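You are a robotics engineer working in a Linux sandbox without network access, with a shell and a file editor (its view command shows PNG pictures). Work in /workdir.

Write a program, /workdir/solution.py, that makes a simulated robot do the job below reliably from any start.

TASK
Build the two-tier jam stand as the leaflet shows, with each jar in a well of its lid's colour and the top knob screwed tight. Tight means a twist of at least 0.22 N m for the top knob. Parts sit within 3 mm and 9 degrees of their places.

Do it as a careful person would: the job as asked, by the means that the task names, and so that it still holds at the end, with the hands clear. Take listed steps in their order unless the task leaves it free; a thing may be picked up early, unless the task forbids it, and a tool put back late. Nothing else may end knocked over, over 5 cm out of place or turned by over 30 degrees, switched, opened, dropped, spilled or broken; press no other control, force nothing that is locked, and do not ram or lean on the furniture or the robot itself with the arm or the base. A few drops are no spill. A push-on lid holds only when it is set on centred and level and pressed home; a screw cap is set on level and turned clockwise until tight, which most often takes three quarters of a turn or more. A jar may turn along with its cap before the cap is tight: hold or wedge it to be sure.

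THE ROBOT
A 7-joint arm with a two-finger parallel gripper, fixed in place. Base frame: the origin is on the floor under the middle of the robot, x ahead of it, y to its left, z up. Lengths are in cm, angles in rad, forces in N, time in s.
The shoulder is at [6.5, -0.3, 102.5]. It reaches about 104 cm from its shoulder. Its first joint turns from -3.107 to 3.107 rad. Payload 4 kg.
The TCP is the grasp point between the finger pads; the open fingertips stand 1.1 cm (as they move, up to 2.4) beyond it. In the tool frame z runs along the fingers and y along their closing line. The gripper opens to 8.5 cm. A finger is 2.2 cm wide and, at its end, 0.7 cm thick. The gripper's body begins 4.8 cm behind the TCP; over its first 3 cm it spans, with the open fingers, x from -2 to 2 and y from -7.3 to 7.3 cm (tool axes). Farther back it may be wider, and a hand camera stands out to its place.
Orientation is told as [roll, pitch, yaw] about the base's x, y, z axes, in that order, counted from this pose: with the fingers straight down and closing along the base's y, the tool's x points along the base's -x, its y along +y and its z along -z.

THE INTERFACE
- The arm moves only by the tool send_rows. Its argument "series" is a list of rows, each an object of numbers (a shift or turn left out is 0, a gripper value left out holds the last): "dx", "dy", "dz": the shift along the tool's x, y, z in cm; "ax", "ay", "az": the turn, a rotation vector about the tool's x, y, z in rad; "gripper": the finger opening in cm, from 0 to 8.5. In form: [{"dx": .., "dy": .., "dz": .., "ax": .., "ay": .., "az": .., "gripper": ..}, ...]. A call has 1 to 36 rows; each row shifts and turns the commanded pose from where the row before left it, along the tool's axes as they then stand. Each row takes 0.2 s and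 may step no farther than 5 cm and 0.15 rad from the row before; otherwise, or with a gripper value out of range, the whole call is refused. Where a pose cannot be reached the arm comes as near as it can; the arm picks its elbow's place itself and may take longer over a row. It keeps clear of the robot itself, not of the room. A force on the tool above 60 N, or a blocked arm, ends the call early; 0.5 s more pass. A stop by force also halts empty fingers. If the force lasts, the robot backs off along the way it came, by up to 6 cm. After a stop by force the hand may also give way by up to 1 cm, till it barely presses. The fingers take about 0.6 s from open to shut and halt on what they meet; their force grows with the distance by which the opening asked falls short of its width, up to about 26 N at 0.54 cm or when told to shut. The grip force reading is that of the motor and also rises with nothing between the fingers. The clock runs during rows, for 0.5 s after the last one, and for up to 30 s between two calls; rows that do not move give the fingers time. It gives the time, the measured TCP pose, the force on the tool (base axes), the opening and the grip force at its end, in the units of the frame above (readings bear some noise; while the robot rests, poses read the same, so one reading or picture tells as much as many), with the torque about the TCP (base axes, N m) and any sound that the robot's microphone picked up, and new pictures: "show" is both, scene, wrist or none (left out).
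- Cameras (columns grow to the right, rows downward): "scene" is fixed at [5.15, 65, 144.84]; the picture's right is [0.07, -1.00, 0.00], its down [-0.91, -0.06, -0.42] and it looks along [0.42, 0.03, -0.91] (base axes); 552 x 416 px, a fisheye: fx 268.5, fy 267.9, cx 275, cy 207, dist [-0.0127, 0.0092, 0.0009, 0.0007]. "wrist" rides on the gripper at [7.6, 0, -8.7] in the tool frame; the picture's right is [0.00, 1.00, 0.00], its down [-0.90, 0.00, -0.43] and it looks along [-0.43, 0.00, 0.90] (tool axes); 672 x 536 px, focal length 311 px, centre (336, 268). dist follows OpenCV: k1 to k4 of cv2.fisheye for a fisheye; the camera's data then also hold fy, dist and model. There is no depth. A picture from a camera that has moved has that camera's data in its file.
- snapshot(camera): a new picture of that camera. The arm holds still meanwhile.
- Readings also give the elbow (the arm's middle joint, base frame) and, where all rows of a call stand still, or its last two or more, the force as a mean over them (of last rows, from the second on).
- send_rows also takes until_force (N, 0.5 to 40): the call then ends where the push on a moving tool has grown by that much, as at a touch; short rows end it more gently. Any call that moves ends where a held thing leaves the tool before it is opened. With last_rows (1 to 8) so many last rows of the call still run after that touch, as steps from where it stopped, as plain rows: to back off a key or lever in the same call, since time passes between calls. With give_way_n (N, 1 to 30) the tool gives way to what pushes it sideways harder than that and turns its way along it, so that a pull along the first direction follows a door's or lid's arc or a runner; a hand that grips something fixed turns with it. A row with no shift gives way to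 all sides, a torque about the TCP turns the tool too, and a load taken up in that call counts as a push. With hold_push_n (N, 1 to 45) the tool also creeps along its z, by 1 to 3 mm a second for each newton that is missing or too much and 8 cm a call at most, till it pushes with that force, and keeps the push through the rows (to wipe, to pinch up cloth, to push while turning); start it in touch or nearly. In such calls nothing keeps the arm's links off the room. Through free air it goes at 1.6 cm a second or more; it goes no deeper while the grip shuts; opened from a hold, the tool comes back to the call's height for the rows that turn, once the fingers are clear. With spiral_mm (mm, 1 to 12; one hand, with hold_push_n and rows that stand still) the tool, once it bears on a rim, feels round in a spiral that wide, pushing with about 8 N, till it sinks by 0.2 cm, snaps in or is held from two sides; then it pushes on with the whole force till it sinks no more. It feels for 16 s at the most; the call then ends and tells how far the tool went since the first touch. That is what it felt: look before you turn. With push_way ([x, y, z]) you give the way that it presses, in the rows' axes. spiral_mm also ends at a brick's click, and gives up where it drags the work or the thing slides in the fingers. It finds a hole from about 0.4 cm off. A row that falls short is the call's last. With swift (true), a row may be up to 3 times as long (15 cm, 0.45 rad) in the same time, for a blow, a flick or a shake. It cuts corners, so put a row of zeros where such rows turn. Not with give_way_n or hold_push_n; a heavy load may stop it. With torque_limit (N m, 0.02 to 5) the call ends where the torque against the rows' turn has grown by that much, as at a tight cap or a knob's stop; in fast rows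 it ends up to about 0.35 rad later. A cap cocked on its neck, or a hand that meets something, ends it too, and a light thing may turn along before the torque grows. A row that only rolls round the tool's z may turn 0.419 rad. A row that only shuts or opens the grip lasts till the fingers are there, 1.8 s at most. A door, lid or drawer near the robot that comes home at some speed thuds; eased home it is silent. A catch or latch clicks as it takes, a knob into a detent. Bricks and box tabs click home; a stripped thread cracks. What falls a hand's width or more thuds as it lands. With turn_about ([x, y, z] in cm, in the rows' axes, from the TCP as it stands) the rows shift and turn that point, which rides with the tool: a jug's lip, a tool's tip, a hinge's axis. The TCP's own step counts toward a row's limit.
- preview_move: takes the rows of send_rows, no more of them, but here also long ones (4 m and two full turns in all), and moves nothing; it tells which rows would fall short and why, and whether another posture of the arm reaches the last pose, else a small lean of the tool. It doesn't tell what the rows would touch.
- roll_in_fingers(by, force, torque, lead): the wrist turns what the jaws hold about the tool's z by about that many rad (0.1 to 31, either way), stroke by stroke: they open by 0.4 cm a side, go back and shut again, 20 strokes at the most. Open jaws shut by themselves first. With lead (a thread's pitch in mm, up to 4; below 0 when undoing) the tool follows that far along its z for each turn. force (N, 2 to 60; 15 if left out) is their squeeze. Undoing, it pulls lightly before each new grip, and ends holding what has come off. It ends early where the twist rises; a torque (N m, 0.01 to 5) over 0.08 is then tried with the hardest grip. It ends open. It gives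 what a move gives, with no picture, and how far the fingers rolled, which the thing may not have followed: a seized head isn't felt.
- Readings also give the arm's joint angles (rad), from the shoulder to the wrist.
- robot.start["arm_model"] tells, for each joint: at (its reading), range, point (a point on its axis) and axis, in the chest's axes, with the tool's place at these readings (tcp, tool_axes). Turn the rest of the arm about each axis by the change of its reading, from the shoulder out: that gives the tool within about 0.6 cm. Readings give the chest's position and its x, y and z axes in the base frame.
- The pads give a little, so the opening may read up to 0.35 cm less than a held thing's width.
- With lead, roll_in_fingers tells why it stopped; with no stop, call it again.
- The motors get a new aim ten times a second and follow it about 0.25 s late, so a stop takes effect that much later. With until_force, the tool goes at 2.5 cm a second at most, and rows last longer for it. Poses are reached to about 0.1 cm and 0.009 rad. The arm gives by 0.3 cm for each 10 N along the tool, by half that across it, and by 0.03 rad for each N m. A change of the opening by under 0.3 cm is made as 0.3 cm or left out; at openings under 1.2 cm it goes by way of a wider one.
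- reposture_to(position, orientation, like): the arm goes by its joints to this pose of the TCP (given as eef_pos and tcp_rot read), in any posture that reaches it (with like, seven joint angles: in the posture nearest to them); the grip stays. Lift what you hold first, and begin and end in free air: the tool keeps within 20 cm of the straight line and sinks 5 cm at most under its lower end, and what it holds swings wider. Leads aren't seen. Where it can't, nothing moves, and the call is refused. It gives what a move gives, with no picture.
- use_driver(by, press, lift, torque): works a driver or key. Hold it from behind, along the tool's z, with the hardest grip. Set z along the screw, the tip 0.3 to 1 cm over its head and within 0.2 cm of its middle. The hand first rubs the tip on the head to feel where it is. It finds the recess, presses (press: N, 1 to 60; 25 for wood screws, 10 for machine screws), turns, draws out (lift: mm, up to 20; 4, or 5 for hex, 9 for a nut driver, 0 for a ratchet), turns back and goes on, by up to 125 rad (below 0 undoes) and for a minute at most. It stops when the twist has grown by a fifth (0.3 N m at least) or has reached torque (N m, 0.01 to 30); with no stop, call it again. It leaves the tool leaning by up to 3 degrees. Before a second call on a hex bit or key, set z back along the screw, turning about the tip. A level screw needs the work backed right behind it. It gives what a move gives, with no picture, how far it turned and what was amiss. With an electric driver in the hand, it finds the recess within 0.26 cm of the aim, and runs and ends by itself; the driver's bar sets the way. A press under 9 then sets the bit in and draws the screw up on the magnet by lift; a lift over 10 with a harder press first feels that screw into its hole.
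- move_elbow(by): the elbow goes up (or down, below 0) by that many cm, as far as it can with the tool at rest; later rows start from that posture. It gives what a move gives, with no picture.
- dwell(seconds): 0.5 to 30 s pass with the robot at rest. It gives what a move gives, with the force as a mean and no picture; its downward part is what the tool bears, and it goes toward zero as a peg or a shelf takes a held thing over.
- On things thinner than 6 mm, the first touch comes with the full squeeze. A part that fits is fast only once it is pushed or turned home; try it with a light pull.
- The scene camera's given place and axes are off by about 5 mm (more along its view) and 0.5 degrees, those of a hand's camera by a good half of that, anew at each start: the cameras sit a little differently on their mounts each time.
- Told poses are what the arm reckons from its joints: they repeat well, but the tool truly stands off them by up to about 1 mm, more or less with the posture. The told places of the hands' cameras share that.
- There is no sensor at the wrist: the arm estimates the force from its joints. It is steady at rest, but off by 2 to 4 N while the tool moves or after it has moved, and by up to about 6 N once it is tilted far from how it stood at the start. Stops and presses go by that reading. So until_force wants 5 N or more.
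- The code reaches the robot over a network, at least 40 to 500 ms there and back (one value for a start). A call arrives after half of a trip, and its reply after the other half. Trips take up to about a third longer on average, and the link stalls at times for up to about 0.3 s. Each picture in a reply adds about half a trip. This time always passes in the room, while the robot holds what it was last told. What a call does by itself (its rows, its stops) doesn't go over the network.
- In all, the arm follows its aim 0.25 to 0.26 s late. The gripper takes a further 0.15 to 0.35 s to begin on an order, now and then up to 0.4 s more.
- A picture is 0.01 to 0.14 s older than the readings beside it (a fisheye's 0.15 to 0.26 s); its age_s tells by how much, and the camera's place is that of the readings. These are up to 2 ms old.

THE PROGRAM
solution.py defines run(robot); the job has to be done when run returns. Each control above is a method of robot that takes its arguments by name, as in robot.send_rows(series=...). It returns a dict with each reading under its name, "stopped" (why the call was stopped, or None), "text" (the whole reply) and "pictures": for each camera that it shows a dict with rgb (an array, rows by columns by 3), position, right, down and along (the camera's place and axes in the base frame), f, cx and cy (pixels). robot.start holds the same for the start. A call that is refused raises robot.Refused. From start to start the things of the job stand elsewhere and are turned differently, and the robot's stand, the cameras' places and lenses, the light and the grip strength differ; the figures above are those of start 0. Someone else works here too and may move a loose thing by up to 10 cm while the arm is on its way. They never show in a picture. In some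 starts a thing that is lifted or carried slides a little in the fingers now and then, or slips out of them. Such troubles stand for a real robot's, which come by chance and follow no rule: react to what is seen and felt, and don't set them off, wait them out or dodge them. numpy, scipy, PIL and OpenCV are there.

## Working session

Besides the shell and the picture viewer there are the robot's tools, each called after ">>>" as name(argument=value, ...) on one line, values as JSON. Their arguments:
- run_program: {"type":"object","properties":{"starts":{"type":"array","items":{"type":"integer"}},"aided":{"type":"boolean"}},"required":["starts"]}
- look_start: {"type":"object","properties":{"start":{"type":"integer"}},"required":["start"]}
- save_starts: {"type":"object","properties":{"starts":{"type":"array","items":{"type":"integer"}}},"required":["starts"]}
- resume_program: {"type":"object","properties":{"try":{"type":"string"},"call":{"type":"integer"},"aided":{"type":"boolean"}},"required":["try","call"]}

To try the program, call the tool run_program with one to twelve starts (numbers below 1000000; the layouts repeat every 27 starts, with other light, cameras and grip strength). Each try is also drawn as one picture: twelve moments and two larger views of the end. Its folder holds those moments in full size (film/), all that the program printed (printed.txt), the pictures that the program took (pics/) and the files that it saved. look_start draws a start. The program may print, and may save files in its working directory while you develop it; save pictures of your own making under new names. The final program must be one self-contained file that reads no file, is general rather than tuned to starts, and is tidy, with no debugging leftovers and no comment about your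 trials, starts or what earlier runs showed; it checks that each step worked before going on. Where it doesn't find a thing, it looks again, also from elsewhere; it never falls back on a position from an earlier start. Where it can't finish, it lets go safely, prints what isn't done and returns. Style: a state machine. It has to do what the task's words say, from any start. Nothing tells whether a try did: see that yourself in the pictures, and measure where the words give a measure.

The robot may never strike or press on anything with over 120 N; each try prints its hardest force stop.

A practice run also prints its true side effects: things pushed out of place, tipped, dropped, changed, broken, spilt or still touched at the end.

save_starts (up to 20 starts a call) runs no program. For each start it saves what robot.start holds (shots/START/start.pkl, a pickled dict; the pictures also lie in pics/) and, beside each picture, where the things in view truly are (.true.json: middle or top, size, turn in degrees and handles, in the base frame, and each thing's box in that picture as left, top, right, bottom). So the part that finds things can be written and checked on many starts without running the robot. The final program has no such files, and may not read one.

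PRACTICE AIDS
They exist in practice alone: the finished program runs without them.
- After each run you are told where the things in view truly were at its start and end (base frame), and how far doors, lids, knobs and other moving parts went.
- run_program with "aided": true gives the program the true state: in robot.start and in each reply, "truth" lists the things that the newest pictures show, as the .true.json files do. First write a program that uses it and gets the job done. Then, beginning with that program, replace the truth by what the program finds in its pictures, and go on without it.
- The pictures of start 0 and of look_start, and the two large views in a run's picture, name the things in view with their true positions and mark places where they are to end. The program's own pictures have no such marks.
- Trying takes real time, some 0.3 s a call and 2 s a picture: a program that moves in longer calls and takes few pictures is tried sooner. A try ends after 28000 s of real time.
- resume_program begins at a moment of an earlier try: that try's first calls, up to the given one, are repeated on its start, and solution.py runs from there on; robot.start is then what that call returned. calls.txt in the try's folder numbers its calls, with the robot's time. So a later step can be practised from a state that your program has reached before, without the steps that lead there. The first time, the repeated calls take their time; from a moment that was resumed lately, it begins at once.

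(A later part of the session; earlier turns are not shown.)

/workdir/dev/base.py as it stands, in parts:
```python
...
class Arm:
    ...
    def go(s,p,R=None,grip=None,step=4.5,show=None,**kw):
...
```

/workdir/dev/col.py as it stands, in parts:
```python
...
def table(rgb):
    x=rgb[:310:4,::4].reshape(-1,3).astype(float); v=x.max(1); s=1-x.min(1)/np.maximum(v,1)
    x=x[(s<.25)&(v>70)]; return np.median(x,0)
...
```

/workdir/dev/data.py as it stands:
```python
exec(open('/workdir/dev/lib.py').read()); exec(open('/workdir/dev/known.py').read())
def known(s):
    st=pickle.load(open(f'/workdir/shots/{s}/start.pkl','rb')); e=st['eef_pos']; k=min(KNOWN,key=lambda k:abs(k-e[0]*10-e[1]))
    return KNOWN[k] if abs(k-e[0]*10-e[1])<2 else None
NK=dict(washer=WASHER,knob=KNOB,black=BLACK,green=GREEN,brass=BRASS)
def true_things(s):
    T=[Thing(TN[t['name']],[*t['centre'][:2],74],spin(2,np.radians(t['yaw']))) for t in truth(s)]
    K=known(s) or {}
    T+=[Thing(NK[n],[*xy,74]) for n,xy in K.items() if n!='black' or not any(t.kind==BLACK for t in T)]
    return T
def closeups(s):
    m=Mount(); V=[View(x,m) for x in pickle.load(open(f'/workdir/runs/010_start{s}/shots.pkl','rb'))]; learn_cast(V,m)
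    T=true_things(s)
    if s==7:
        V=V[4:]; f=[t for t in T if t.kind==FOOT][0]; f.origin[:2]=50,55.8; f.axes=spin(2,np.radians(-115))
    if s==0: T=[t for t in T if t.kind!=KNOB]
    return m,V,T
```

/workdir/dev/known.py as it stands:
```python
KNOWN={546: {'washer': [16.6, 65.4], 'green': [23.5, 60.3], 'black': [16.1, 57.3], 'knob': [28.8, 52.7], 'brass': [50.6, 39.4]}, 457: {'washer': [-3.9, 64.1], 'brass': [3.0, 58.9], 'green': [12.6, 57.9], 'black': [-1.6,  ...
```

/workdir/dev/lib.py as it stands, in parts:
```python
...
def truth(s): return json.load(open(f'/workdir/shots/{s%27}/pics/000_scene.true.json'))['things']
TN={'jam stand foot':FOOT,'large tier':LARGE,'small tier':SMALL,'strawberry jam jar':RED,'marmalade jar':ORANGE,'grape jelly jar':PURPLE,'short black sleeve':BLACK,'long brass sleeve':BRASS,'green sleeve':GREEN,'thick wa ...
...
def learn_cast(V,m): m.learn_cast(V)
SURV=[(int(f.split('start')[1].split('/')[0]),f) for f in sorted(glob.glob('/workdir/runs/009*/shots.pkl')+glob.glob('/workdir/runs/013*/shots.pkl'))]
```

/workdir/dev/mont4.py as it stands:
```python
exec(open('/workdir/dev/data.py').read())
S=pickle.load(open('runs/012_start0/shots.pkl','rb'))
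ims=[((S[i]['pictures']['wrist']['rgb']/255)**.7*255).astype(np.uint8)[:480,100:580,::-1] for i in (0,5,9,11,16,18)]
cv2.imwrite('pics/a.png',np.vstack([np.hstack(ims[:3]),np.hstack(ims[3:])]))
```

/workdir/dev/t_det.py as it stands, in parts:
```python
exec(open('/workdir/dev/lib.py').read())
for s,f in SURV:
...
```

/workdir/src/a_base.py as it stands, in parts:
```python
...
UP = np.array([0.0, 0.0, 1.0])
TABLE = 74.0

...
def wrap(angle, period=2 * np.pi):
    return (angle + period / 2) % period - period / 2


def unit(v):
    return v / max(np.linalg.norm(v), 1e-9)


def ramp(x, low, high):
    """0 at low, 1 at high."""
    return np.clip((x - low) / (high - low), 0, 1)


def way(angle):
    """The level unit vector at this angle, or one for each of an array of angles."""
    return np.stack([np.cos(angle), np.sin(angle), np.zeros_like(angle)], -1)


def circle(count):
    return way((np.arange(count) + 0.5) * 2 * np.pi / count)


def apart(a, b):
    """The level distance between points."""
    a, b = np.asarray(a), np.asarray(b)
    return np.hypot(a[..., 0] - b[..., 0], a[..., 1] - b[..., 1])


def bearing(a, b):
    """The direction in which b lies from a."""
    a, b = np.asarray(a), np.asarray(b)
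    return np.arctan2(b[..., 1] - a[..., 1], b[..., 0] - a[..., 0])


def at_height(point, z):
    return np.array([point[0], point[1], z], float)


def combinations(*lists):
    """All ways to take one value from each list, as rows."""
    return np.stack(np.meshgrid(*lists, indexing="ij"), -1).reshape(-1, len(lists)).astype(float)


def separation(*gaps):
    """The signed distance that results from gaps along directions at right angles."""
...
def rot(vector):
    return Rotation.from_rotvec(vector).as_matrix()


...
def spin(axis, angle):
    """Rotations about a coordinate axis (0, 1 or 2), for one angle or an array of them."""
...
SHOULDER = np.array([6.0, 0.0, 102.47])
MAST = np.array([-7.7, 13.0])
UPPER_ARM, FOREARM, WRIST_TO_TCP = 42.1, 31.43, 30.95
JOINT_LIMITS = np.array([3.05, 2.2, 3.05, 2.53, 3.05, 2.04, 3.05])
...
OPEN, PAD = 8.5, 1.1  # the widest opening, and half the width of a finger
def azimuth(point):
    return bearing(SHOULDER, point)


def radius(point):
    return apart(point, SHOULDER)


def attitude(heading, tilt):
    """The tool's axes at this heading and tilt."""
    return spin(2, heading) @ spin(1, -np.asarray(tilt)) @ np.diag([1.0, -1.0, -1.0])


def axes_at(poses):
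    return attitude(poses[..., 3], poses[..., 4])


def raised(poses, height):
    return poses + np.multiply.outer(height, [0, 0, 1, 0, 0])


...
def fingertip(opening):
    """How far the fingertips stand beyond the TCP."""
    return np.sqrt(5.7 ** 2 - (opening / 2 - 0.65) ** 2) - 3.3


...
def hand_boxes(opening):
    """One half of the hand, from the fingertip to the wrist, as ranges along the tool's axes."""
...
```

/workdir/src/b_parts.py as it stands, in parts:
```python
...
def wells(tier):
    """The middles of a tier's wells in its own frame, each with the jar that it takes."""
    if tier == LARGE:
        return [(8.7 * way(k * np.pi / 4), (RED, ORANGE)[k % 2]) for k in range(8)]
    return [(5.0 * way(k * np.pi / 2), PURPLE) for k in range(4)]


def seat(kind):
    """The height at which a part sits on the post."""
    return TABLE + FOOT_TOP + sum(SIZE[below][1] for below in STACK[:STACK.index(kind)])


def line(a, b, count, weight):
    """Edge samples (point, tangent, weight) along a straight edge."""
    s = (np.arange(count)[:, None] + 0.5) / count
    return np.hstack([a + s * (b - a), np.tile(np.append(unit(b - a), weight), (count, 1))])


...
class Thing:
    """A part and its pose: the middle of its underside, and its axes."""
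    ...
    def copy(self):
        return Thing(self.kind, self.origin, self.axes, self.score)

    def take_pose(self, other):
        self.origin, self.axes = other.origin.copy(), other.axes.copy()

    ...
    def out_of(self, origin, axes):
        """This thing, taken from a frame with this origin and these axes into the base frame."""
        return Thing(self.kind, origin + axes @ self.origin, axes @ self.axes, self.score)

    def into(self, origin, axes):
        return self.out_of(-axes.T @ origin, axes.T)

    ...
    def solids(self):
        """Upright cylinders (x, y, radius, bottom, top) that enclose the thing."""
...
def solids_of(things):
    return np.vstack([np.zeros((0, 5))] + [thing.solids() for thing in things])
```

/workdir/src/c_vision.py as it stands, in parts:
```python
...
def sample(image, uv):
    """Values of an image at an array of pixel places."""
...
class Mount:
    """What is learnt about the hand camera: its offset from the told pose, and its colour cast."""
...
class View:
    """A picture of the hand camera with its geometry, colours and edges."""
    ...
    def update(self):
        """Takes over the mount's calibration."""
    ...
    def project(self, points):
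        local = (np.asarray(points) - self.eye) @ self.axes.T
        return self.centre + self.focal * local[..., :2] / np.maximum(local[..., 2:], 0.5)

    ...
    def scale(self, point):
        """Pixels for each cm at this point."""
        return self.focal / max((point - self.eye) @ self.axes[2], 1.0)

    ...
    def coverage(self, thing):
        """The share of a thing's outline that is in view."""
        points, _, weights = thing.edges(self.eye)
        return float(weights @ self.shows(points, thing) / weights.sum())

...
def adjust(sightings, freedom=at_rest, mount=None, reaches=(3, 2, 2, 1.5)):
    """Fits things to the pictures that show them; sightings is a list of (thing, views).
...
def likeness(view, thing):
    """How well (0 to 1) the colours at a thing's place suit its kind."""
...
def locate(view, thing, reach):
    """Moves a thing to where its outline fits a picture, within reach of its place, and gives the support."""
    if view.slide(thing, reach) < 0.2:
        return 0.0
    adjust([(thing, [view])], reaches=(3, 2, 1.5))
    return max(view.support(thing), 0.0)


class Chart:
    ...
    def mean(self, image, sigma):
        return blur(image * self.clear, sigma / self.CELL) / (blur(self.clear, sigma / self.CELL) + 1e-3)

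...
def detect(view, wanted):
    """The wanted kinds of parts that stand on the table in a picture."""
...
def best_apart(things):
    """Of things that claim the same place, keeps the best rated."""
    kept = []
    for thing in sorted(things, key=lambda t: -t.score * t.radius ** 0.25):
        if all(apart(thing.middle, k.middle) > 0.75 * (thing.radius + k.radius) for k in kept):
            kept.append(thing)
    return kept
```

```bash
cd /workdir && cat > src/d_world.py <<'E'


# ---------------------------------------------------------------- what is where

class Leaflet:
    """The leaflet as an obstacle: a board that leans back from its foot line."""
    TOP, LEAN = 101.5, 0.38

    def __init__(self, a, b):
        self.middle = at_height((a + b) / 2, TABLE)
        self.along = unit(at_height(b - a, 0))
        self.half = max(apart(a, b) / 2, 42 - apart(a, b) / 2) + 1
        front = np.cross(UP, self.along)
        self.front = front * np.sign(front @ (SHOULDER - self.middle))

    def distance(self, points):
        offset = points - self.middle
        ahead = offset @ (self.front * np.cos(self.LEAN) + UP * np.sin(self.LEAN))
        return separation(ahead, abs(offset @ self.along) - self.half, points[..., 2] - self.TOP)


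def find_leaflet(views):
    """Finds the leaflet's foot line: the near side of a wide patch that is white and printed."""
    cell, steps = 0.5, np.arange(-120, 120, 0.5)
    points = combinations(SHOULDER[0] + steps, steps, [TABLE]).reshape(len(steps), -1, 3)
    votes, seen = np.zeros((2,) + points.shape[:2], np.float32)
    for view in views:
        uv = view.project(points)
        colour, clear = sample(view.colour, uv), sample(view.clear, uv)
        votes += clear * ramp(colour.min(2), 1.18, 1.28)
        seen += clear
    white = (votes > 0.45 * np.maximum(seen, 1)) & (radius(points) > 50)
    white = cv2.morphologyEx(white.astype(np.uint8), cv2.MORPH_CLOSE, np.ones((3, 3), np.uint8))
    count, labels, stats, _ = cv2.connectedComponentsWithStats(white)
    if count < 2 or stats[1:, cv2.CC_STAT_AREA].max() * cell ** 2 < 100:
        return None
    patch = points[labels == 1 + np.argmax(stats[1:, cv2.CC_STAT_AREA])][:, :2].astype(np.float32)
    hull = cv2.approxPolyDP(cv2.convexHull(patch), 1.0, True)[:, 0]
    near = [(a, b) for a, b in zip(hull, np.roll(hull, 1, 0))
            if abs(wrap(bearing(a, b) - azimuth((a + b) / 2), np.pi)) > 0.9 and radius((a + b) / 2) < radius(patch.mean(0))]
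    return Leaflet(*max(near, key=lambda ends: apart(*ends))) if near else None


def rate(view, thing, reach):
    """Fits a thing near its place in a picture and gives the evidence (0 to 1) that it is there."""
    return locate(view, thing, reach) * (0.5 + 0.5 * likeness(view, thing))


class World:
    """The loose parts, the stand as far as it is built, the held part, and the leaflet."""

    def __init__(self):
        self.mount = Mount()
        self.guesses = []
        self.stand = []
        self.held = None
        self.leaflet = None
        self.area = None

    def blockers(self):
        return self.stand + ([self.held] if self.held else [])

    def wanted(self):
        """How many parts of each kind are still loose."""
        return Counter(COUNT) - Counter(thing.kind for thing in self.blockers())

    def loose(self, kind=None):
        """The loose parts, as far as they are known."""
        left, found = self.wanted(), []
        for thing in best_apart([t for t in self.guesses if left[t.kind] and t.score > 0.3]):
            left[thing.kind] -= 1
            if left[thing.kind] >= 0 and kind in (None, thing.kind):
                found.append(thing)
        return found

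    def on_stand(self, kind):
        return next((thing for thing in self.stand if thing.kind == kind), None)

    def margin(self, points):
        """How far points lie inside the area in which the parts were laid out."""
        return np.array([cv2.pointPolygonTest(self.area, (float(p[0]), float(p[1])), True) for p in points])

    def add(self, found):
        for thing in found:
            if all(t.kind != thing.kind or apart(t.middle, thing.middle) > 1.5 for t in self.guesses):
                self.guesses.append(thing)

    def sightings(self, views, reach):
        """Rates each guess by all of these pictures, and pairs it with those that show it."""
        pairs = []
        for thing in self.guesses:
            probes = {view: thing.copy() for view in views if view.coverage(thing) > 0.6}
            scores = {view: rate(view, probe, reach) for view, probe in probes.items()}
            seen = [view for view, score in scores.items() if score > 0.35]
            if scores:
                thing.score = (sum(scores.values()) + max(scores.values())) / (len(scores) + 1.3)
            if seen:
                thing.origin = np.median([probes[view].origin for view in seen], 0)
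                pairs.append((thing, seen))
        return pairs

    def calibrate(self, views):
        """Fits the camera's mount and the places of the parts to pictures of an unchanged table."""
        for reach, reaches in ((1.3, (7, 5, 4, 3, 2)), (0.4, (3, 2, 1.5, 1.5))):
            pairs, sure = self.sightings(views, reach), self.loose()
            adjust([pair for pair in pairs if pair[0] in sure], mount=self.mount, reaches=reaches)
            for view in views:
                view.update()
        self.guesses = [thing for thing in self.guesses if thing.score > 0.25]

    def map_table(self, views):
        self.leaflet = find_leaflet(views)
        rims = np.vstack([thing.origin + thing.radius * circle(12) for thing in self.loose()])
        self.area = cv2.convexHull(rims[:, :2].astype(np.float32))

    def see(self, view):
        """Brings the loose parts up to date with a picture."""
        for thing in self.guesses:
            if view.coverage(thing) > 0.7:
                probe, near = thing.copy(), ramp(view.scale(thing.middle), 3, 14)
                score = rate(view, probe, 0.9)
                thing.score += (0.15 + 0.55 * near) * (score - thing.score)
                if score > 0.4 and (near > 0.6 or apart(probe.origin, thing.origin) > 0.4):
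                    thing.take_pose(probe)
        wanted = self.wanted()
        self.guesses = [thing for thing in self.guesses if thing.score > 0.2 and wanted[thing.kind]]
        found = detect(view, wanted)
        for thing in found:
            thing.score *= 0.75
        self.add(found)
E
cat > dev/t_world.py <<'E'
exec(open('/workdir/dev/lib.py').read())
def mosaic(w,V,s):
    x,y=np.meshgrid(np.arange(-25,115,.33),np.arange(110,-50,-.33)); P=np.dstack([x,y,0*x+74])
    acc=np.zeros(P.shape); best=np.zeros(x.shape)
    for v in V:
        uv=v.project(P); ww=sample(v.clear,uv)/(1+np.linalg.norm(P-v.eye,axis=2)); c=sample(v.colour,uv)
        acc[ww>best]=c[ww>best]; best=np.maximum(best,ww)
    im=(np.clip(acc/1.6,0,1)**.8*255).astype(np.uint8)[:,:,::-1].copy()
    px=lambda p:(int((p[0]+25)/.33),int((110-p[1])/.33))
    for t in w.loose():
        cv2.circle(im,px(t.origin),int(t.radius/.33)+2,(0,255,0),1)
        if t.kind not in JARS: cv2.putText(im,t.kind[:3],px(t.origin+[2,0,0]),0,.45,(255,0,0),1)
    if w.leaflet: l=w.leaflet; cv2.line(im,px(l.middle-l.along*l.half),px(l.middle+l.along*l.half),(0,0,255),1)
    cv2.putText(im,str(s),(10,30),0,1,(0,255,255),2); return im
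out=[]; WS={}
for s,f in SURV:
    w=World(); V=[View(x,w.mount) for x in pickle.load(open(f,'rb'))]; w.mount.learn_cast(V); t0=time.time()
    for v in V: w.add(detect(v,SIZE))
    w.calibrate(V); w.map_table(V); L=w.loose(); err=[]
    for t in truth(s):
        c=[apart(x.origin,t['centre']) for x in L if x.kind==TN[t['name']]]; err.append(min(c) if c else 99)
    print(s,round(time.time()-t0),'missing',dict(w.wanted()-Counter(t.kind for t in L)),'err',np.round(np.sort(err)[-3:],2),'low',[(t.kind[:3],round(float(t.score),2)) for t in L if t.score<.55],'rest',[(t.kind[:3],round(float(t.score),2)) for t in w.guesses if t not in L and t.score>.4])
    out.append(mosaic(w,V,s)); WS[s]=w
cv2.imwrite('pics/a.png',np.vstack([np.hstack(out[i:i+4]) for i in (0,4,8)]))
E
python3 dev/t_world.py
```

```text
10 5 missing {} err [0.31 0.31 0.32] low [('ora', 0.55), ('pur', 0.52)] rest [('ora', 0.43), ('top', 0.41)]
13 5 missing {} err [0.48 0.5  0.51] low [] rest [('ora', 0.42), ('top', 0.42), ('ora', 0.46), ('red', 0.79)]
15 6 missing {} err [0.31 0.32 0.34] low [('ora', 0.5), ('red', 0.48), ('gre', 0.48)] rest [('bla', 0.45), ('bla', 0.44)]
19 5 missing {} err [0.4  0.42 0.55] low [('top', 0.32)] rest []
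2 5 missing {} err [0.4  0.44 0.51] low [('pur', 0.52)] rest [('ora', 0.48)]
7 5 missing {} err [0.52 0.54 0.6 ] low [] rest [('ora', 0.47), ('top', 0.4), ('ora', 0.45)]
1 6 missing {'green sleeve': 1} err [0.24 0.26 0.47] low [] rest [('ora', 0.44)]
12 6 missing {} err [0.19 0.21 0.28] low [('pur', 0.53), ('pur', 0.53), ('top', 0.36)] rest [('ora', 0.73), ('pur', 0.42), ('top', 0.42)]
20 6 missing {} err [0.28 0.29 0.32] low [] rest [('top', 0.42), ('ora', 0.72), ('ora', 0.44)]
21 6 missing {'green sleeve': 1} err [0.2  0.23 0.31] low [] rest [('ora', 0.45), ('top', 0.46), ('red', 0.81), ('bla', 0.46)]
25 6 missing {'foot': 1} err [ 0.3  38.25 99.  ] low [('pur', 0.54), ('top', 0.53), ('bra', 0.54), ('ora', 0.43)] rest [('top', 0.4), ('ora', 0.43), ('red', 0.8), ('red', 0.8)]
4 6 missing {} err [0.22 0.23 0.28] low [] rest [('ora', 0.48)]
```

View /workdir/pics/a.png

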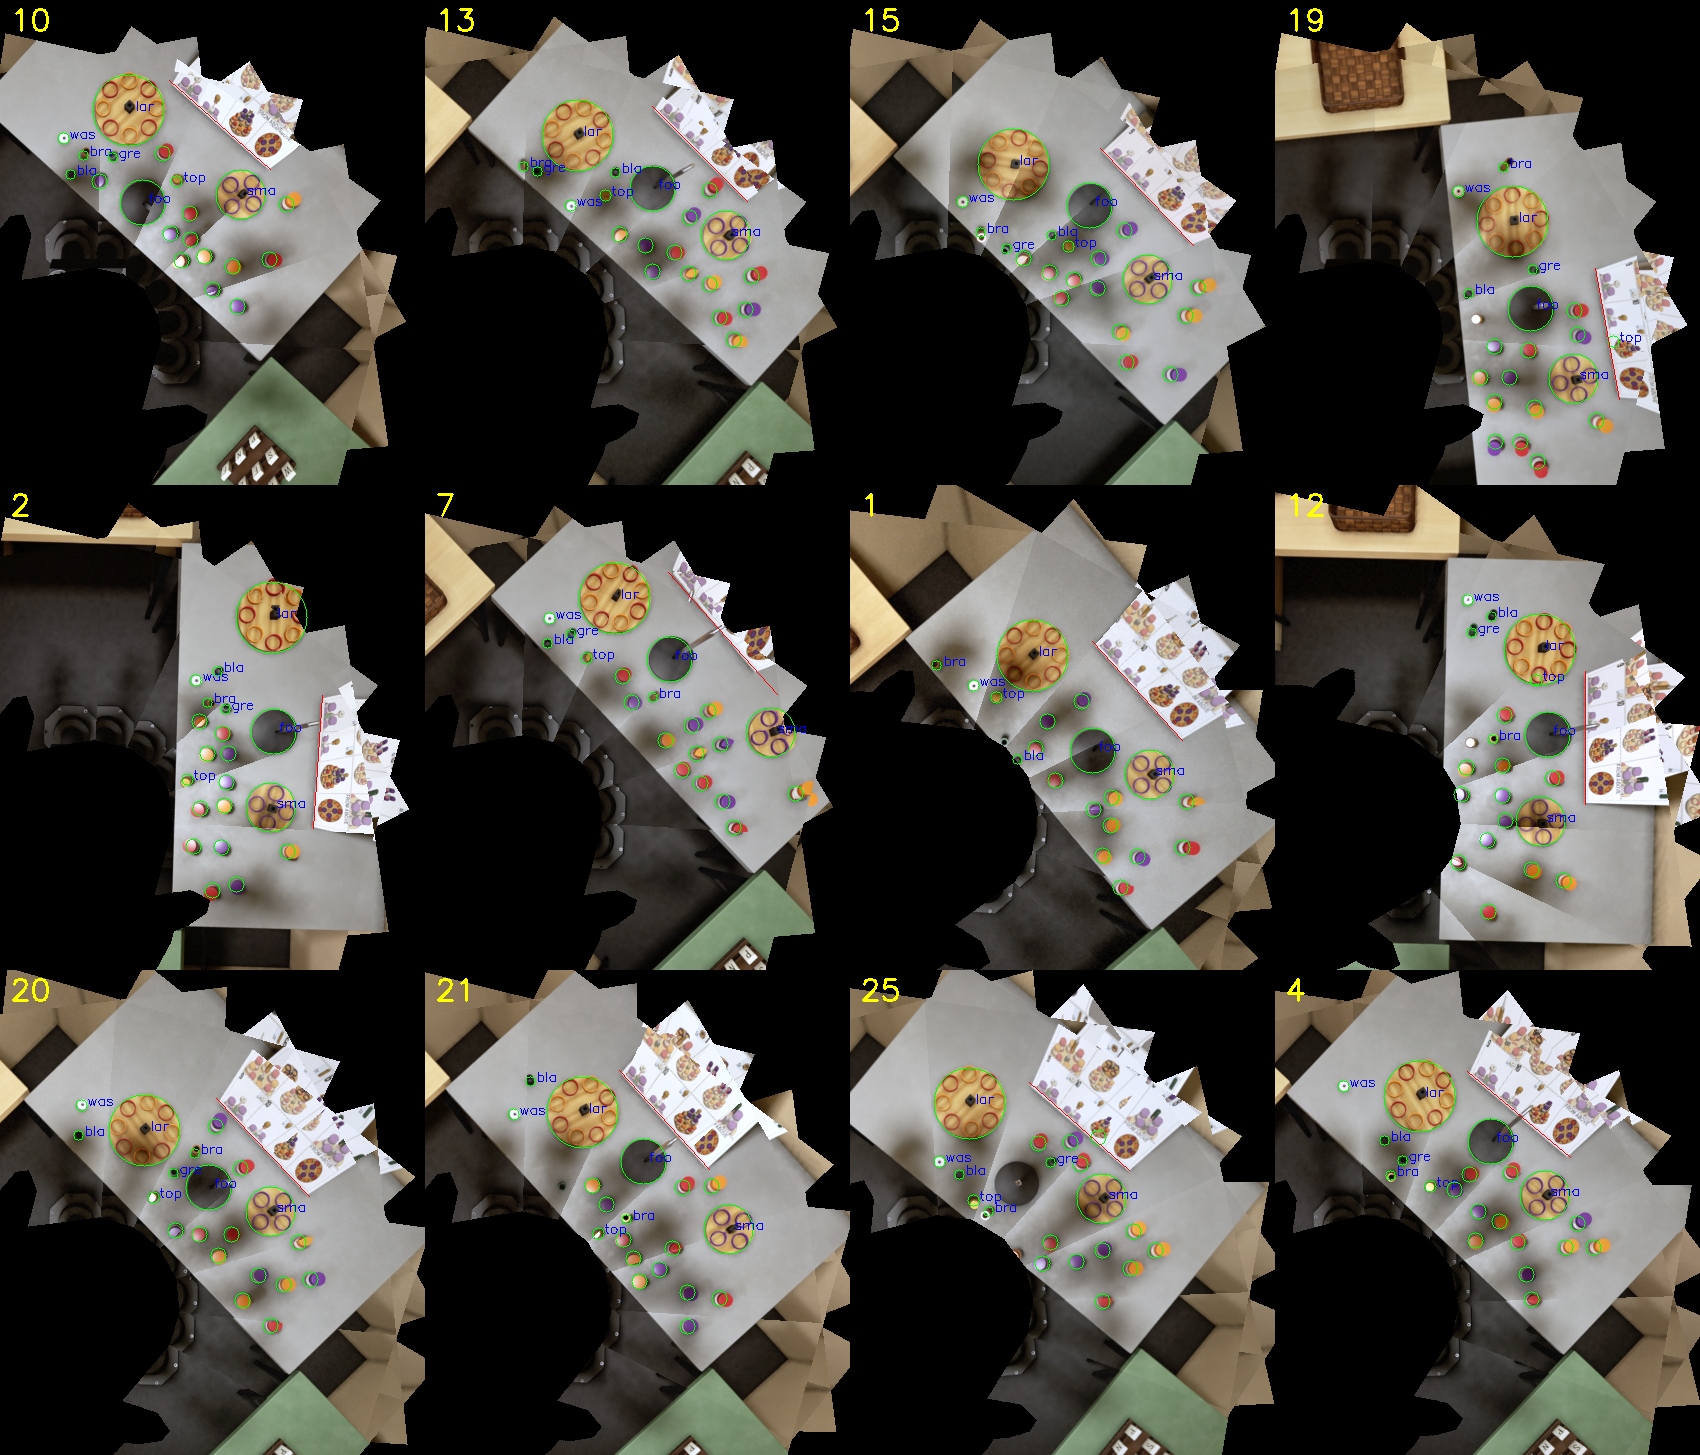

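```bash
cd /workdir && cat > src/e_planner.py <<'E'


# ---------------------------------------------------------------- the arm's kinematics

def chain(q):
    """For rows of joint angles: the joints' axes and points, the TCP and the tool's axes."""
    frame, point = np.tile(np.eye(3), (len(q), 1, 1)), np.tile(SHOULDER, (len(q), 1))
    axes, points = [], []
    for angle, axis, sign, length in zip(q.T, (2, 1, 2, 1, 2, 1, 2), (1, 1, -1, 1, -1, 1, -1),
                                         (0, 0, UPPER_ARM, 0, FOREARM, 0, WRIST_TO_TCP)):
        axes.append(sign * frame[..., axis])
        points.append(point)
        frame = frame @ spin(axis, sign * angle)
        point = point + length * frame[..., 2]
    return np.stack(axes, 1), np.stack(points, 1), point, frame * [-1, -1, 1]


def wrist_of(poses):
    """Where the wrist is, counted from the shoulder."""
    return poses[..., :3] - WRIST_TO_TCP * axes_at(poses)[..., 2] - SHOULDER


def slack(poses):
    """How far the wrist is inside the range in which the arm works well."""
    wrist = wrist_of(poses)
    distance = np.linalg.norm(wrist, axis=-1)
    return np.minimum(np.minimum(72.4 - distance, (distance - 27) / 2), (apart(wrist, (0, 0)) - 14) / 2)


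def posture(pose, swivel, flip):
    """Joint angles for a pose, with the elbow swung sideways by swivel and the wrist flipped or not."""
    wrist = wrist_of(pose)
    distance, toward = np.linalg.norm(wrist), unit(wrist)
    above = unit(UP - toward * toward[2])
    bend = np.arccos(np.clip((UPPER_ARM ** 2 + distance ** 2 - FOREARM ** 2) / (2 * UPPER_ARM * distance), -1, 1))
    upper = np.cos(bend) * toward + np.sin(bend) * rot(swivel * toward) @ above
    facing = bearing((0, 0), wrist)
    q1 = facing + wrap(bearing((0, 0), upper) - facing, np.pi)
    q2 = np.arctan2(upper @ way(q1), upper[2])
    frame = spin(2, q1) @ spin(1, q2)
    fore = unit((wrist - UPPER_ARM * upper) @ frame)
    q3, q4 = -bearing((0, 0), fore), np.arccos(fore[2])
    rest = (frame @ spin(2, -q3) @ spin(1, q4)).T @ axes_at(pose)
    q5 = wrap(np.pi * flip - bearing((0, 0), rest[:, 2]))
    q6 = np.arccos(np.clip(rest[2, 2], -1, 1)) * (-1 if flip else 1)
    rest = (spin(2, -q5) @ spin(1, q6)).T @ rest
    return np.array([q1, q2, q3, q4, q5, q6, wrap(np.pi - bearing((0, 0), rest[:, 0]))])


def postures(pose):
    return np.array([posture(pose, swivel, flip) for swivel in (0, -0.35, 0.35, -0.7, 0.7) for flip in (0, 1)])


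def span(a, b):
    """The length of a move, with turns counted at the hand's size."""
    change = np.asarray(b) - a
    return np.maximum(np.linalg.norm(change[..., :3], axis=-1), 25 * abs(change[..., 3:]).sum(-1))


def spaced(route, step):
    """Poses along a route, at most a step apart."""
    legs = [np.linspace(a, b, int(span(a, b) / step) + 2)[1:] for a, b in zip(route, route[1:]) if span(a, b) > 1e-6]
    return np.vstack([route[:1]] + legs)


def perch(pose):
    """A pose above this one and above everything on the table, drawn in as far as the reach demands."""
    inward = np.append(-way(azimuth(pose)), [0, 0])
    options = raised(pose, max(HIGH - pose[2], 0)) + np.outer([0, *np.arange(1, 25), *-np.arange(1, 15)], inward)
    return options[np.argmax(slack(options) > 1.5)]


# ---------------------------------------------------------------- room to move

def cylinder_gaps(points, solids):
    """The distance from each point to the nearest of these upright cylinders."""
    points = points[..., None, :]
    z = points[..., 2]
    return separation(apart(points, solids) - solids[:, 2], np.maximum(solids[:, 3] - z, z - solids[:, 4])).min(-1)


class Space:
    """Obstacles, and the room that they leave to the hand, its load and the arm."""

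    def __init__(self, things, leaflet):
        self.leaflet = leaflet
        self.solids = np.vstack([[*SHOULDER[:2], 6.0, TABLE, 108.0], [*MAST, 4.0, TABLE, 170.0], solids_of(things)])
        beads = []
        for x, y, r, bottom, top in self.solids:
            if top - bottom > 5 * r:
                beads += [(x, y, z, r) for z in np.arange(top - 0.5 * r, bottom, -r)]
            else:
                rim = np.vstack([r * circle(int(7 * r) + 4), 0 * UP]) + (x, y, 0)
                beads += [(px, py, z, 0) for z in np.arange(top, bottom, -2.0) for px, py, _ in rim]
        self.beads = np.array(beads)

    def point_room(self, points, solids):
        room = cylinder_gaps(points, solids)
        return np.minimum(room, self.leaflet.distance(points)) if self.leaflet else room

    def hand_room(self, poses, opening):
        """The hand's distance from the obstacles at each pose, up to 3 cm."""
        shape, poses = poses.shape[:-1], poses.reshape(-1, 5)
        axes, boxes = axes_at(poses), hand_boxes(opening)
        corners = np.vstack([combinations(*ranges) for ranges in boxes])
        corners = poses[:, None, :3] + np.vstack([corners, corners * [1, -1, 1]]) @ axes.transpose(0, 2, 1)
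        near = (apart(poses[:, None], self.solids) - self.solids[:, 2]).min(0) < 18
        near[0] = True
        room = np.minimum(self.point_room(corners, self.solids[near]).min(1), 3.0)
        local = (self.beads[:, :3] - poses[:, None, :3]) @ axes
        local[..., 1] = abs(local[..., 1])
        reach = 3 + self.beads[:, 3:]
        inside = (local > boxes[..., 0].min(0) - reach) & (local < boxes[..., 1].max(0) + reach)
        pose, bead = np.nonzero(inside.all(-1))
        gaps = abs(local[pose, bead][:, None] - boxes.mean(2)) - np.diff(boxes)[..., 0] / 2
        np.minimum.at(room, pose, separation(*gaps.T).min(0) - self.beads[bead, 3])
        return room.reshape(shape)

    def load_room(self, poses, load, shape):
        """The distance from the obstacles of a load (in the tool frame) whose solids lie so about its middle."""
        middle = poses[..., :3] + axes_at(poses) @ load.middle
        room, z = np.full(middle.shape[:-1], 3.0), middle[..., 2:]
        sideways = apart(middle[..., None, :], self.solids) - self.solids[:, 2]
        for r, bottom, top in shape:
            upright = np.maximum(self.solids[:, 3] - z - top, z + bottom - self.solids[:, 4])
            room = np.minimum(room, separation(sideways - r, upright).min(-1))
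            if self.leaflet:
                room = np.minimum(room, self.leaflet.distance(middle + bottom * UP - r * self.leaflet.front))
        return room

    def strain(self, q, path):
        """For each start posture, how hard the arm finds it to follow a path: 0 is easy, above 5 too hard."""
        worst, links = np.zeros(len(q)), []
        for pose, turn in zip(path, axes_at(path)):
            axes, points, tcp, tool = chain(q)
            jacobian = np.concatenate([np.cross(axes, tcp[:, None] - points) / 100, axes], 2)
            error = np.hstack([(pose[:3] - tcp) / 100, np.cross(tool, turn, axisa=1, axisb=0).sum(1) / 2])
            normal = jacobian.transpose(0, 2, 1) @ jacobian + 1e-5 * np.eye(6)
            step = (jacobian @ np.linalg.solve(normal, error[..., None]))[..., 0]
            q = q + step
            worst = np.maximum(worst, 6 * ramp(abs(step).max(1), 0.07, 0.3) * bool(links))
            worst = np.maximum(worst, 6 * ramp((JOINT_LIMITS - abs(q)).min(1), 0.3, 0.02))
            links.append(np.linspace(points[:, 3], points[:, 5], 6, axis=1))
            links.append(np.linspace(points[:, 3], points[:, 1], 6, axis=1))
        links = np.concatenate(links, 1)
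        room = self.point_room(links, self.solids[1:]).min(1) - 4.6
        return np.maximum(worst, 6 * np.maximum(ramp(room, 3.5, 1.0), ramp(links[..., 2].min(1), 88, 82)))

    def routes(self, start, end, opening, load=None, area=None):
        """Free routes from one pose to another: with a load the lowest first, else the highest."""
        around = [end[:3] + distance * circle(10) for distance in (7, 14, 22)]
        vias = np.vstack([np.linspace(start[:3], end[:3], 5)] + around)
        first = np.append(start[2] + np.array([0, 1.5, 3, 4.5, 6, 8, 10, 13, 17, 22, 26]), end[2])
        second = np.append(end[2] + np.array([0, 1.5, 3, 4.5, 7, 11, 16, 22]), start[2])
        first, second = (np.unique(z[(z >= own) & (z <= max(HIGH, own))])
                         for z, own in ((first, start[2]), (second, end[2])))
        which, before, after = combinations(range(len(vias)), first, second).T
        via = vias[which.astype(int)]
        share = (apart(start, via) + 0.01) / (apart(start, via) + apart(via, end) + 0.02)
        via = np.hstack([via, start[3:] + np.outer(share, end[3:] - start[3:])])
        routes = np.stack([np.tile(start, (len(via), 1))] * 2 + [via] * 2 + [np.tile(end, (len(via), 1))] * 2, 1)
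        routes[:, 1:3, 2], routes[:, 3:5, 2] = before[:, None], after[:, None]
        lengths, heights = span(routes[:, :-1], routes[:, 1:]), (routes[:, :-1, 2] + routes[:, 1:, 2]) / 2
        cost = (lengths * (1 + (0.25 * (heights - TABLE) if load else 0.05 * abs(HIGH - heights)))).sum(1)
        if load and area:
            cost += 25 * np.maximum(4 - area(vias), 0)[which.astype(int)] * (which >= 5)
        routes = routes[np.argsort(cost)]
        routes = routes[slack(routes).min(1) > min(0, *slack(np.array([start, end]))) - 0.01]

        def passes(path, room):
            ends = np.maximum(room(np.array([start, end])), 0) * 0.8 - 0.05
            need = np.minimum(ends[0] + 0.2 * span(path, start), ends[1] + 0.2 * span(path, end))
            return (room(path) >= np.minimum(need, 1.3)).all(-1)

        if load:
            carried = load.out_of(start[:3], axes_at(start))
            shape = carried.solids()[:, 2:] - carried.middle[2] * np.array([0, 1, 1])
            if abs(end[4] - start[4]) > 0.3:
                shape = np.hypot(load.radius, load.height / 2) * np.array([[1, -1, 1]])
        tried = 0
        for batch in np.array_split(routes, len(routes) // 100 + 1):
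            if load and len(batch):
                paths = np.linspace(batch[:, :-1], batch[:, 1:], 14, axis=2).reshape(len(batch), -1, 5)
                batch = batch[passes(paths, lambda poses: self.load_room(poses, load, shape))]
            for route in batch:
                path = spaced(route, 2.0)
                if load and not passes(path, lambda poses: self.load_room(poses, load, shape)):
                    continue
                if slack(path).min() > -0.3 and passes(path, lambda poses: self.hand_room(poses, opening)):
                    yield route
                tried += 1
                if tried > 150:
                    return

    def stance_cost(self, poses, opening, rise):
        """How awkward it is to come straight down on each of these poses; infinite where it cannot be done."""
        columns = raised(poses[:, None], np.linspace(0, rise, int(rise / 2.5) + 2))
        reach, cost = slack(columns).min(1), np.full(len(poses), np.inf)
        within = reach > 0
        if within.any():
            room = self.hand_room(columns[within], opening).min(1)
            cost[within] = np.where(room > 0.2, 4 * ramp(room, 1.4, 0.2) ** 2, np.inf)
        return cost + 2 * ramp(reach, 4, 0) ** 2 + 0.4 * wrap(poses[:, 3] - azimuth(poses)) ** 2


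# ---------------------------------------------------------------- planning a transfer

# For each kind: its width between the pads, and the height on it of the fingers' lowest corner.
GRIP = {RED: (4.15, 1.4), ORANGE: (4.15, 1.4), PURPLE: (4.15, 1.4), FOOT: (1.0, 14.8),
        LARGE: (2.5, 1.1), SMALL: (2.5, 1.5), BLACK: (2.45, 0.35), BRASS: (2.45, 2.6), GREEN: (2.45, 1.5),
        WASHER: (3.2, 0.15), KNOB: (3.2, 1.3)}
TILTS = (-0.15, 0.0, 0.15, 0.3, 0.45, 0.6, 0.75, 0.93, 1.05)
TAKING_PLAY, LEAVING_PLAY = 1.6, 0.9  # by how much the fingers are wider than the part

Plan = namedtuple("Plan", "grip joints")


class Job:
    """Putting a part at a place on a part of the stand, or on the table if there is no base."""

    def __init__(self, thing, place, base=None):
        self.thing, self.place, self.base = thing, place, base
        self.kind = thing.kind
        self.width = GRIP[self.kind][0]
        self.on_post = base is not None and base.kind == FOOT

    def goal(self):
        goal = Thing(self.kind, self.place)
        return goal.out_of(self.base.origin, self.base.axes) if self.base else goal

    def rise(self):
        """From how far above its goal the part is lowered."""
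        return TABLE + SIZE[FOOT][1] + 0.8 - seat(self.kind) if self.on_post else 1.7

    def retreat(self):
        """How far the hand goes straight up after letting go."""
        return max(self.rise(), SIZE[self.kind][1] - GRIP[self.kind][1] + 1.5)


def headings_for(thing, square):
    """Headings for the hand at a thing; a square one is held by its flats."""
    if square:
        turns = wrap(thing.yaw - azimuth(thing.origin) + np.arange(4) * np.pi / 2)
        return azimuth(thing.origin) + turns[abs(turns) < 2.2]
    return azimuth(thing.origin) + np.linspace(-2.1, 2.1, 17)


def grips(thing, headings, tilts):
    """The hand's poses for holding an upright thing at each of these headings and tilts."""
    heading, tilt = combinations(headings, tilts).T
    width, low = GRIP[thing.kind]
    side = np.where(tilt < 0, 1, -1) * PAD
    corner = thing.origin + low * UP + way(heading) * (side * (1 - abs(tilt) / 0.8))[:, None]
    axes = attitude(heading, tilt)
    return np.column_stack([corner - axes[..., 0] * side[:, None] - axes[..., 2] * fingertip(width), heading, tilt])


def hover_height(thing):
    """From how far above its grip a thing is looked at and then approached."""
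    return max(7.0, thing.height + 2.0) - GRIP[thing.kind][1]


def placings(load, goal, headings):
    """The hand's poses that bring a load (in the tool frame) upright to a goal, at these headings."""
    tilt = np.full_like(headings, np.arctan2(load.axes[0, 2], -load.axes[2, 2]))
    return np.column_stack([goal.origin - attitude(headings, tilt) @ load.origin, headings, tilt])


class Planner:
    """Chooses grips, places and routes for the world as it is now known."""

    def __init__(self, world, without=None):
        self.world = world
        self.space = Space([t for t in world.stand + world.loose() if t is not without], world.leaflet)

    def route(self, start, end, opening, load=None):
        return next(self.space.routes(start, end, opening, load, self.world.margin), None)

    def grip_options(self, thing, tilts=TILTS):
        """The possible grips on a thing, with their costs."""
        poses = grips(thing, headings_for(thing, thing.kind in TIERS + (FOOT,)), tilts)
        cost = self.space.stance_cost(poses, GRIP[thing.kind][0] + TAKING_PLAY, hover_height(thing))
        cost += (poses[:, 4] - 0.3) ** 2
        return poses[cost < np.inf], cost[cost < np.inf]

    def place_options(self, job, load):
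        """The possible poses for setting a load down, with their costs."""
        goal = job.goal()
        poses = placings(load, goal, headings_for(goal, job.on_post and job.kind in TIERS))
        cost = self.space.stance_cost(poses, job.width + LEAVING_PLAY, job.retreat())
        return poses[cost < np.inf], cost[cost < np.inf]

    def carry_path(self, job, load, start, place):
        """The route from start to above a place and the path of the whole delivery, or None."""
        route = self.route(start, raised(place, job.rise()), job.width, load)
        return None if route is None else (route, spaced(np.vstack([route, place]), 1.5))

    def transfer(self, job):
        """The best grip for a job and the posture in which to begin it, or None."""
        tilts = (0.0,) if job.kind == KNOB and job.on_post else TILTS
        poses, costs = self.grip_options(job.thing, tilts)
        options = []
        for tilt in np.unique(poses[:, 4]):
            same = poses[:, 4] == tilt
            load = job.thing.into(poses[same][0, :3], axes_at(poses[same][0]))
            for place, place_cost in zip(*self.place_options(job, load)):
                turns = (poses[same, 3] - azimuth(poses[same])) - (place[3] - azimuth(place))
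                options += [(cost + place_cost + 0.3 * turn ** 2, grip, place, load)
                            for grip, cost, turn in zip(poses[same], costs[same], turns)]
        best, plan = np.inf, None
        for cost, grip, place, load in sorted(options, key=lambda option: option[0])[:30]:
            if cost + 0.7 > best:
                break
            hover = raised(grip, hover_height(job.thing))
            approach = self.route(perch(grip), hover, OPEN)
            delivery = self.carry_path(job, load, raised(grip, 1.0), place)
            if approach is not None and delivery:
                joints = postures(approach[0])
                strain = self.space.strain(joints, np.vstack([spaced(np.vstack([approach, grip]), 1.5), delivery[1]]))
                total = cost + np.where(strain < 5, strain, np.inf) + 0.15 * abs(joints[:, [2, 4]]).sum(1)
                if total.min() < best:
                    best, plan = total.min(), Plan(grip, joints[np.argmin(total)])
        return plan

    def delivery(self, job, load, start, joints):
        """The best route for a held load from where it is to above its goal, or None."""
        poses, costs = self.place_options(job, load)
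        costs = costs + 0.3 * (poses[:, 3] - azimuth(poses) - start[3] + azimuth(start)) ** 2
        best, chosen = np.inf, None
        for i in np.argsort(costs)[:12]:
            if costs[i] + 0.5 > best:
                break
            found = self.carry_path(job, load, start, poses[i])
            total = costs[i] + 2 * self.space.strain(joints[None], found[1])[0] if found else np.inf
            if total < best:
                best, chosen = total, found[0]
        return chosen
E
sed -i 's/^TABLE = 74.0/TABLE = 74.0\nHIGH = 106.0  # a hand at this height is above everything on the table/' src/a_base.py
cat > dev/t_plan.py <<'E'
exec(open('/workdir/dev/data.py').read())
q=np.array([[.3,.4,.2,1.5,.3,.8,.1]]); 
for pose in ([50,20,90,.6,.5],[30,10,106,0.2,.3],[40,-20,80,1,.93]):
    pose=np.array(pose,float); Q=postures(pose); _,_,p,R=chain(Q); assert abs(p-pose[:3]).max()<1e-6 and abs(R-axes_at(pose)).max()<1e-6
def stand(r,az,yaw,upto):
    w=World(); w.area=cv2.convexHull(np.array([[0,-100],[150,-100],[150,150],[0,150]],np.float32))
    f=Thing(FOOT,at_height(SHOULDER+r*way(az),74),spin(2,az+yaw)); w.stand=[f]
    for k in STACK[:STACK.index(upto)]:
        t=Thing(k,at_height(f.origin,seat(k)),f.axes); w.stand.append(t)
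        if k in TIERS: w.stand+=[Thing(j,t.point(m+PLATE*UP)) for m,j in wells(k)]
    return w
for r in (42,46,54,62,66,69,72):
  for yaw in (0,.4,.78):
    s=f'r{r} yaw{yaw}: '
    for k in STACK:
        w=stand(r,.8,yaw,k); f=w.stand[0]; job=Job(Thing(k,[60,0,74]),(seat(k)-74)*UP,f); P=Planner(w); best=[]
        for t in ((0,) if k==KNOB else TILTS):
            g=grips(job.thing,[0.],[t])[0]; po,c=P.place_options(job,job.thing.into(g[:3],axes_at(g)))
            if len(c): best.append((round(float(c.min()),1),t))
        s+=f'{k[:3]}{min(best) if best else None} '
    for tier,nxt in ((LARGE,BRASS),(SMALL,GREEN)):
        worst=[]
        for m,j in wells(tier):
            w=stand(r,.8,yaw,nxt); T=w.on_stand(tier); w.stand=[x for x in w.stand if not(x.kind==j and apart(x.origin,T.point(m))<1)]
            job=Job(Thing(j,[60,0,74]),m+PLATE*UP,T); P=Planner(w); best=[]
            for t in TILTS:
                g=grips(job.thing,[0.],[t])[0]; po,c=P.place_options(job,job.thing.into(g[:3],axes_at(g)))
                if len(c): best.append((round(float(c.min()),1),t))
            worst.append(min(best) if best else (99,0))
        s+=f'wells{max(worst)} '
    print(s)
E
time python3 dev/t_plan.py
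```

```text
r42 yaw0: bla(2.3, 0.93) lar(1.4, 0.93) bra(0.8, 0.6) sma(1.4, 0.6) gre(1.7, 0.6) was(0.6, 0.3) top(0.0, 0) wells(1.0, 0.0) wells(0.8, -0.15) 
r42 yaw0.4: bla(2.3, 0.93) lar(1.0, 0.93) bra(0.8, 0.6) sma(1.0, 0.6) gre(2.9, 0.45) was(0.6, 0.3) top(0.0, 0) wells(0.8, -0.15) wells(0.8, 0.0) 
r42 yaw0.78: bla(2.3, 0.93) lar(1.4, 0.93) bra(0.8, 0.6) sma(0.7, 0.6) gre(2.1, 0.0) was(0.6, 0.3) top(0.0, 0) wells(1.0, 0.0) wells(0.6, 0.0) 
r46 yaw0: bla(2.2, 0.93) lar(1.4, 0.93) bra(0.7, 0.6) sma(1.0, 0.6) gre(1.6, 0.75) was(0.6, 0.3) top(0.0, 0) wells(1.0, 0.0) wells(0.8, 0.0) 
r46 yaw0.4: bla(2.2, 0.93) lar(1.0, 0.93) bra(0.7, 0.6) sma(0.6, 0.6) gre(2.9, 0.45) was(0.6, 0.3) top(0.0, 0) wells(0.8, -0.15) wells(0.8, 0.0) 
r46 yaw0.78: bla(2.2, 0.93) lar(0.8, 0.93) bra(0.7, 0.6) sma(0.7, 0.6) gre(1.8, 0.6) was(0.6, 0.3) top(0.0, 0) wells(1.0, 0.0) wells(0.6, 0.0) 
r54 yaw0: bla(2.0, 0.93) lar(1.4, 0.93) bra(0.5, 0.6) sma(0.4, 0.6) gre(1.6, 0.75) was(0.6, 0.3) top(0.0, 0) wells(1.0, 0.0) wells(0.8, 0.0) 
r54 yaw0.4: bla(2.0, 0.93) lar(0.8, 0.93) bra(0.5, 0.6) sma(0.5, 0.6) gre(2.7, 0.6) was(0.6, 0.3) top(0.0, 0) wells(0.8, -0.15) wells(0.8, 0.0) 
r54 yaw0.78: bla(2.0, 0.93) lar(0.7, 0.93) bra(0.5, 0.6) sma(0.7, 0.6) gre(1.5, 0.6) was(0.6, 0.3) top(0.0, 0) wells(1.0, 0.0) wells(0.6, 0.0) 
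r62 yaw0: bla(1.8, 0.93) lar(0.4, 0.93) bra(0.5, 0.6) sma(0.4, 0.6) gre(1.6, 0.75) was(0.6, 0.3) top(0.0, 0) wells(1.7, 0.15) wells(0.8, 0.0) 
r62 yaw0.4: bla(1.8, 0.93) lar(0.5, 0.93) bra(0.5, 0.6) sma(0.5, 0.6) gre(2.7, 0.6) was(0.6, 0.3) top(0.0, 0) wells(1.1, 0.3) wells(0.8, 0.0) 
r62 yaw0.78: bla(1.8, 0.93) lar(0.7, 0.93) bra(0.5, 0.6) sma(0.7, 0.6) gre(1.5, 0.6) was(0.6, 0.3) top(0.0, 0) wells(1.6, 0.75) wells(0.7, 0.15) 
r66 yaw0: bla(1.8, 0.93) lar(0.4, 0.93) bra(0.5, 0.6) sma(0.4, 0.6) gre(1.6, 0.75) was(0.6, 0.3) top(1.7, 0) wells(3.4, 0.15) wells(1.0, 0.15) 
r66 yaw0.4: bla(1.8, 0.93) lar(0.5, 0.93) bra(0.5, 0.6) sma(0.5, 0.6) gre(2.7, 0.6) was(0.6, 0.3) top(1.7, 0) wells(1.1, 0.6) wells(0.9, 0.15) 
r66 yaw0.78: bla(1.8, 0.93) lar(0.7, 0.93) bra(0.5, 0.6) sma(0.7, 0.6) gre(1.5, 0.6) was(0.6, 0.3) top(1.7, 0) wells(3.3, 0.15) wells(0.7, 0.15) 
r69 yaw0: bla(1.8, 0.93) lar(0.4, 0.93) bra(0.5, 0.6) sma(0.4, 0.6) gre(1.6, 0.75) was(0.6, 0.3) topNone wells(99, 0) wells(1.3, 0.3) 
r69 yaw0.4: bla(1.8, 0.93) lar(0.5, 0.93) bra(0.5, 0.6) sma(0.5, 0.6) gre(2.7, 0.6) was(0.6, 0.3) topNone wells(1.7, 0.6) wells(1.7, 1.05) 
r69 yaw0.78: bla(1.8, 0.93) lar(0.7, 0.93) bra(0.5, 0.6) sma(0.7, 0.6) gre(1.5, 0.6) was(0.6, 0.3) topNone wells(99, 0) wells(1.9, 0.3) 
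r72 yaw0: bla(1.8, 0.93) lar(0.4, 0.93) bra(0.5, 0.6) sma(0.4, 0.6) gre(1.6, 0.75) was(0.6, 0.3) topNone wells(99, 0) wells(2.2, 0.3) 
r72 yaw0.4: bla(1.8, 0.93) lar(0.5, 0.93) bra(0.5, 0.6) sma(0.5, 0.6) gre(2.7, 0.6) was(0.6, 0.3) topNone wells(3.9, 0.75) wells(3.7, 0.3) 
r72 yaw0.78: bla(1.8, 0.93) lar(0.7, 0.93) bra(0.5, 0.6) sma(0.7, 0.6) gre(1.5, 0.6) was(0.6, 0.3) topNone wells(99, 0) wells(2.9, 0.3) 
real	0m21.619s
user	0m18.454s
sys	0m3.329s
```

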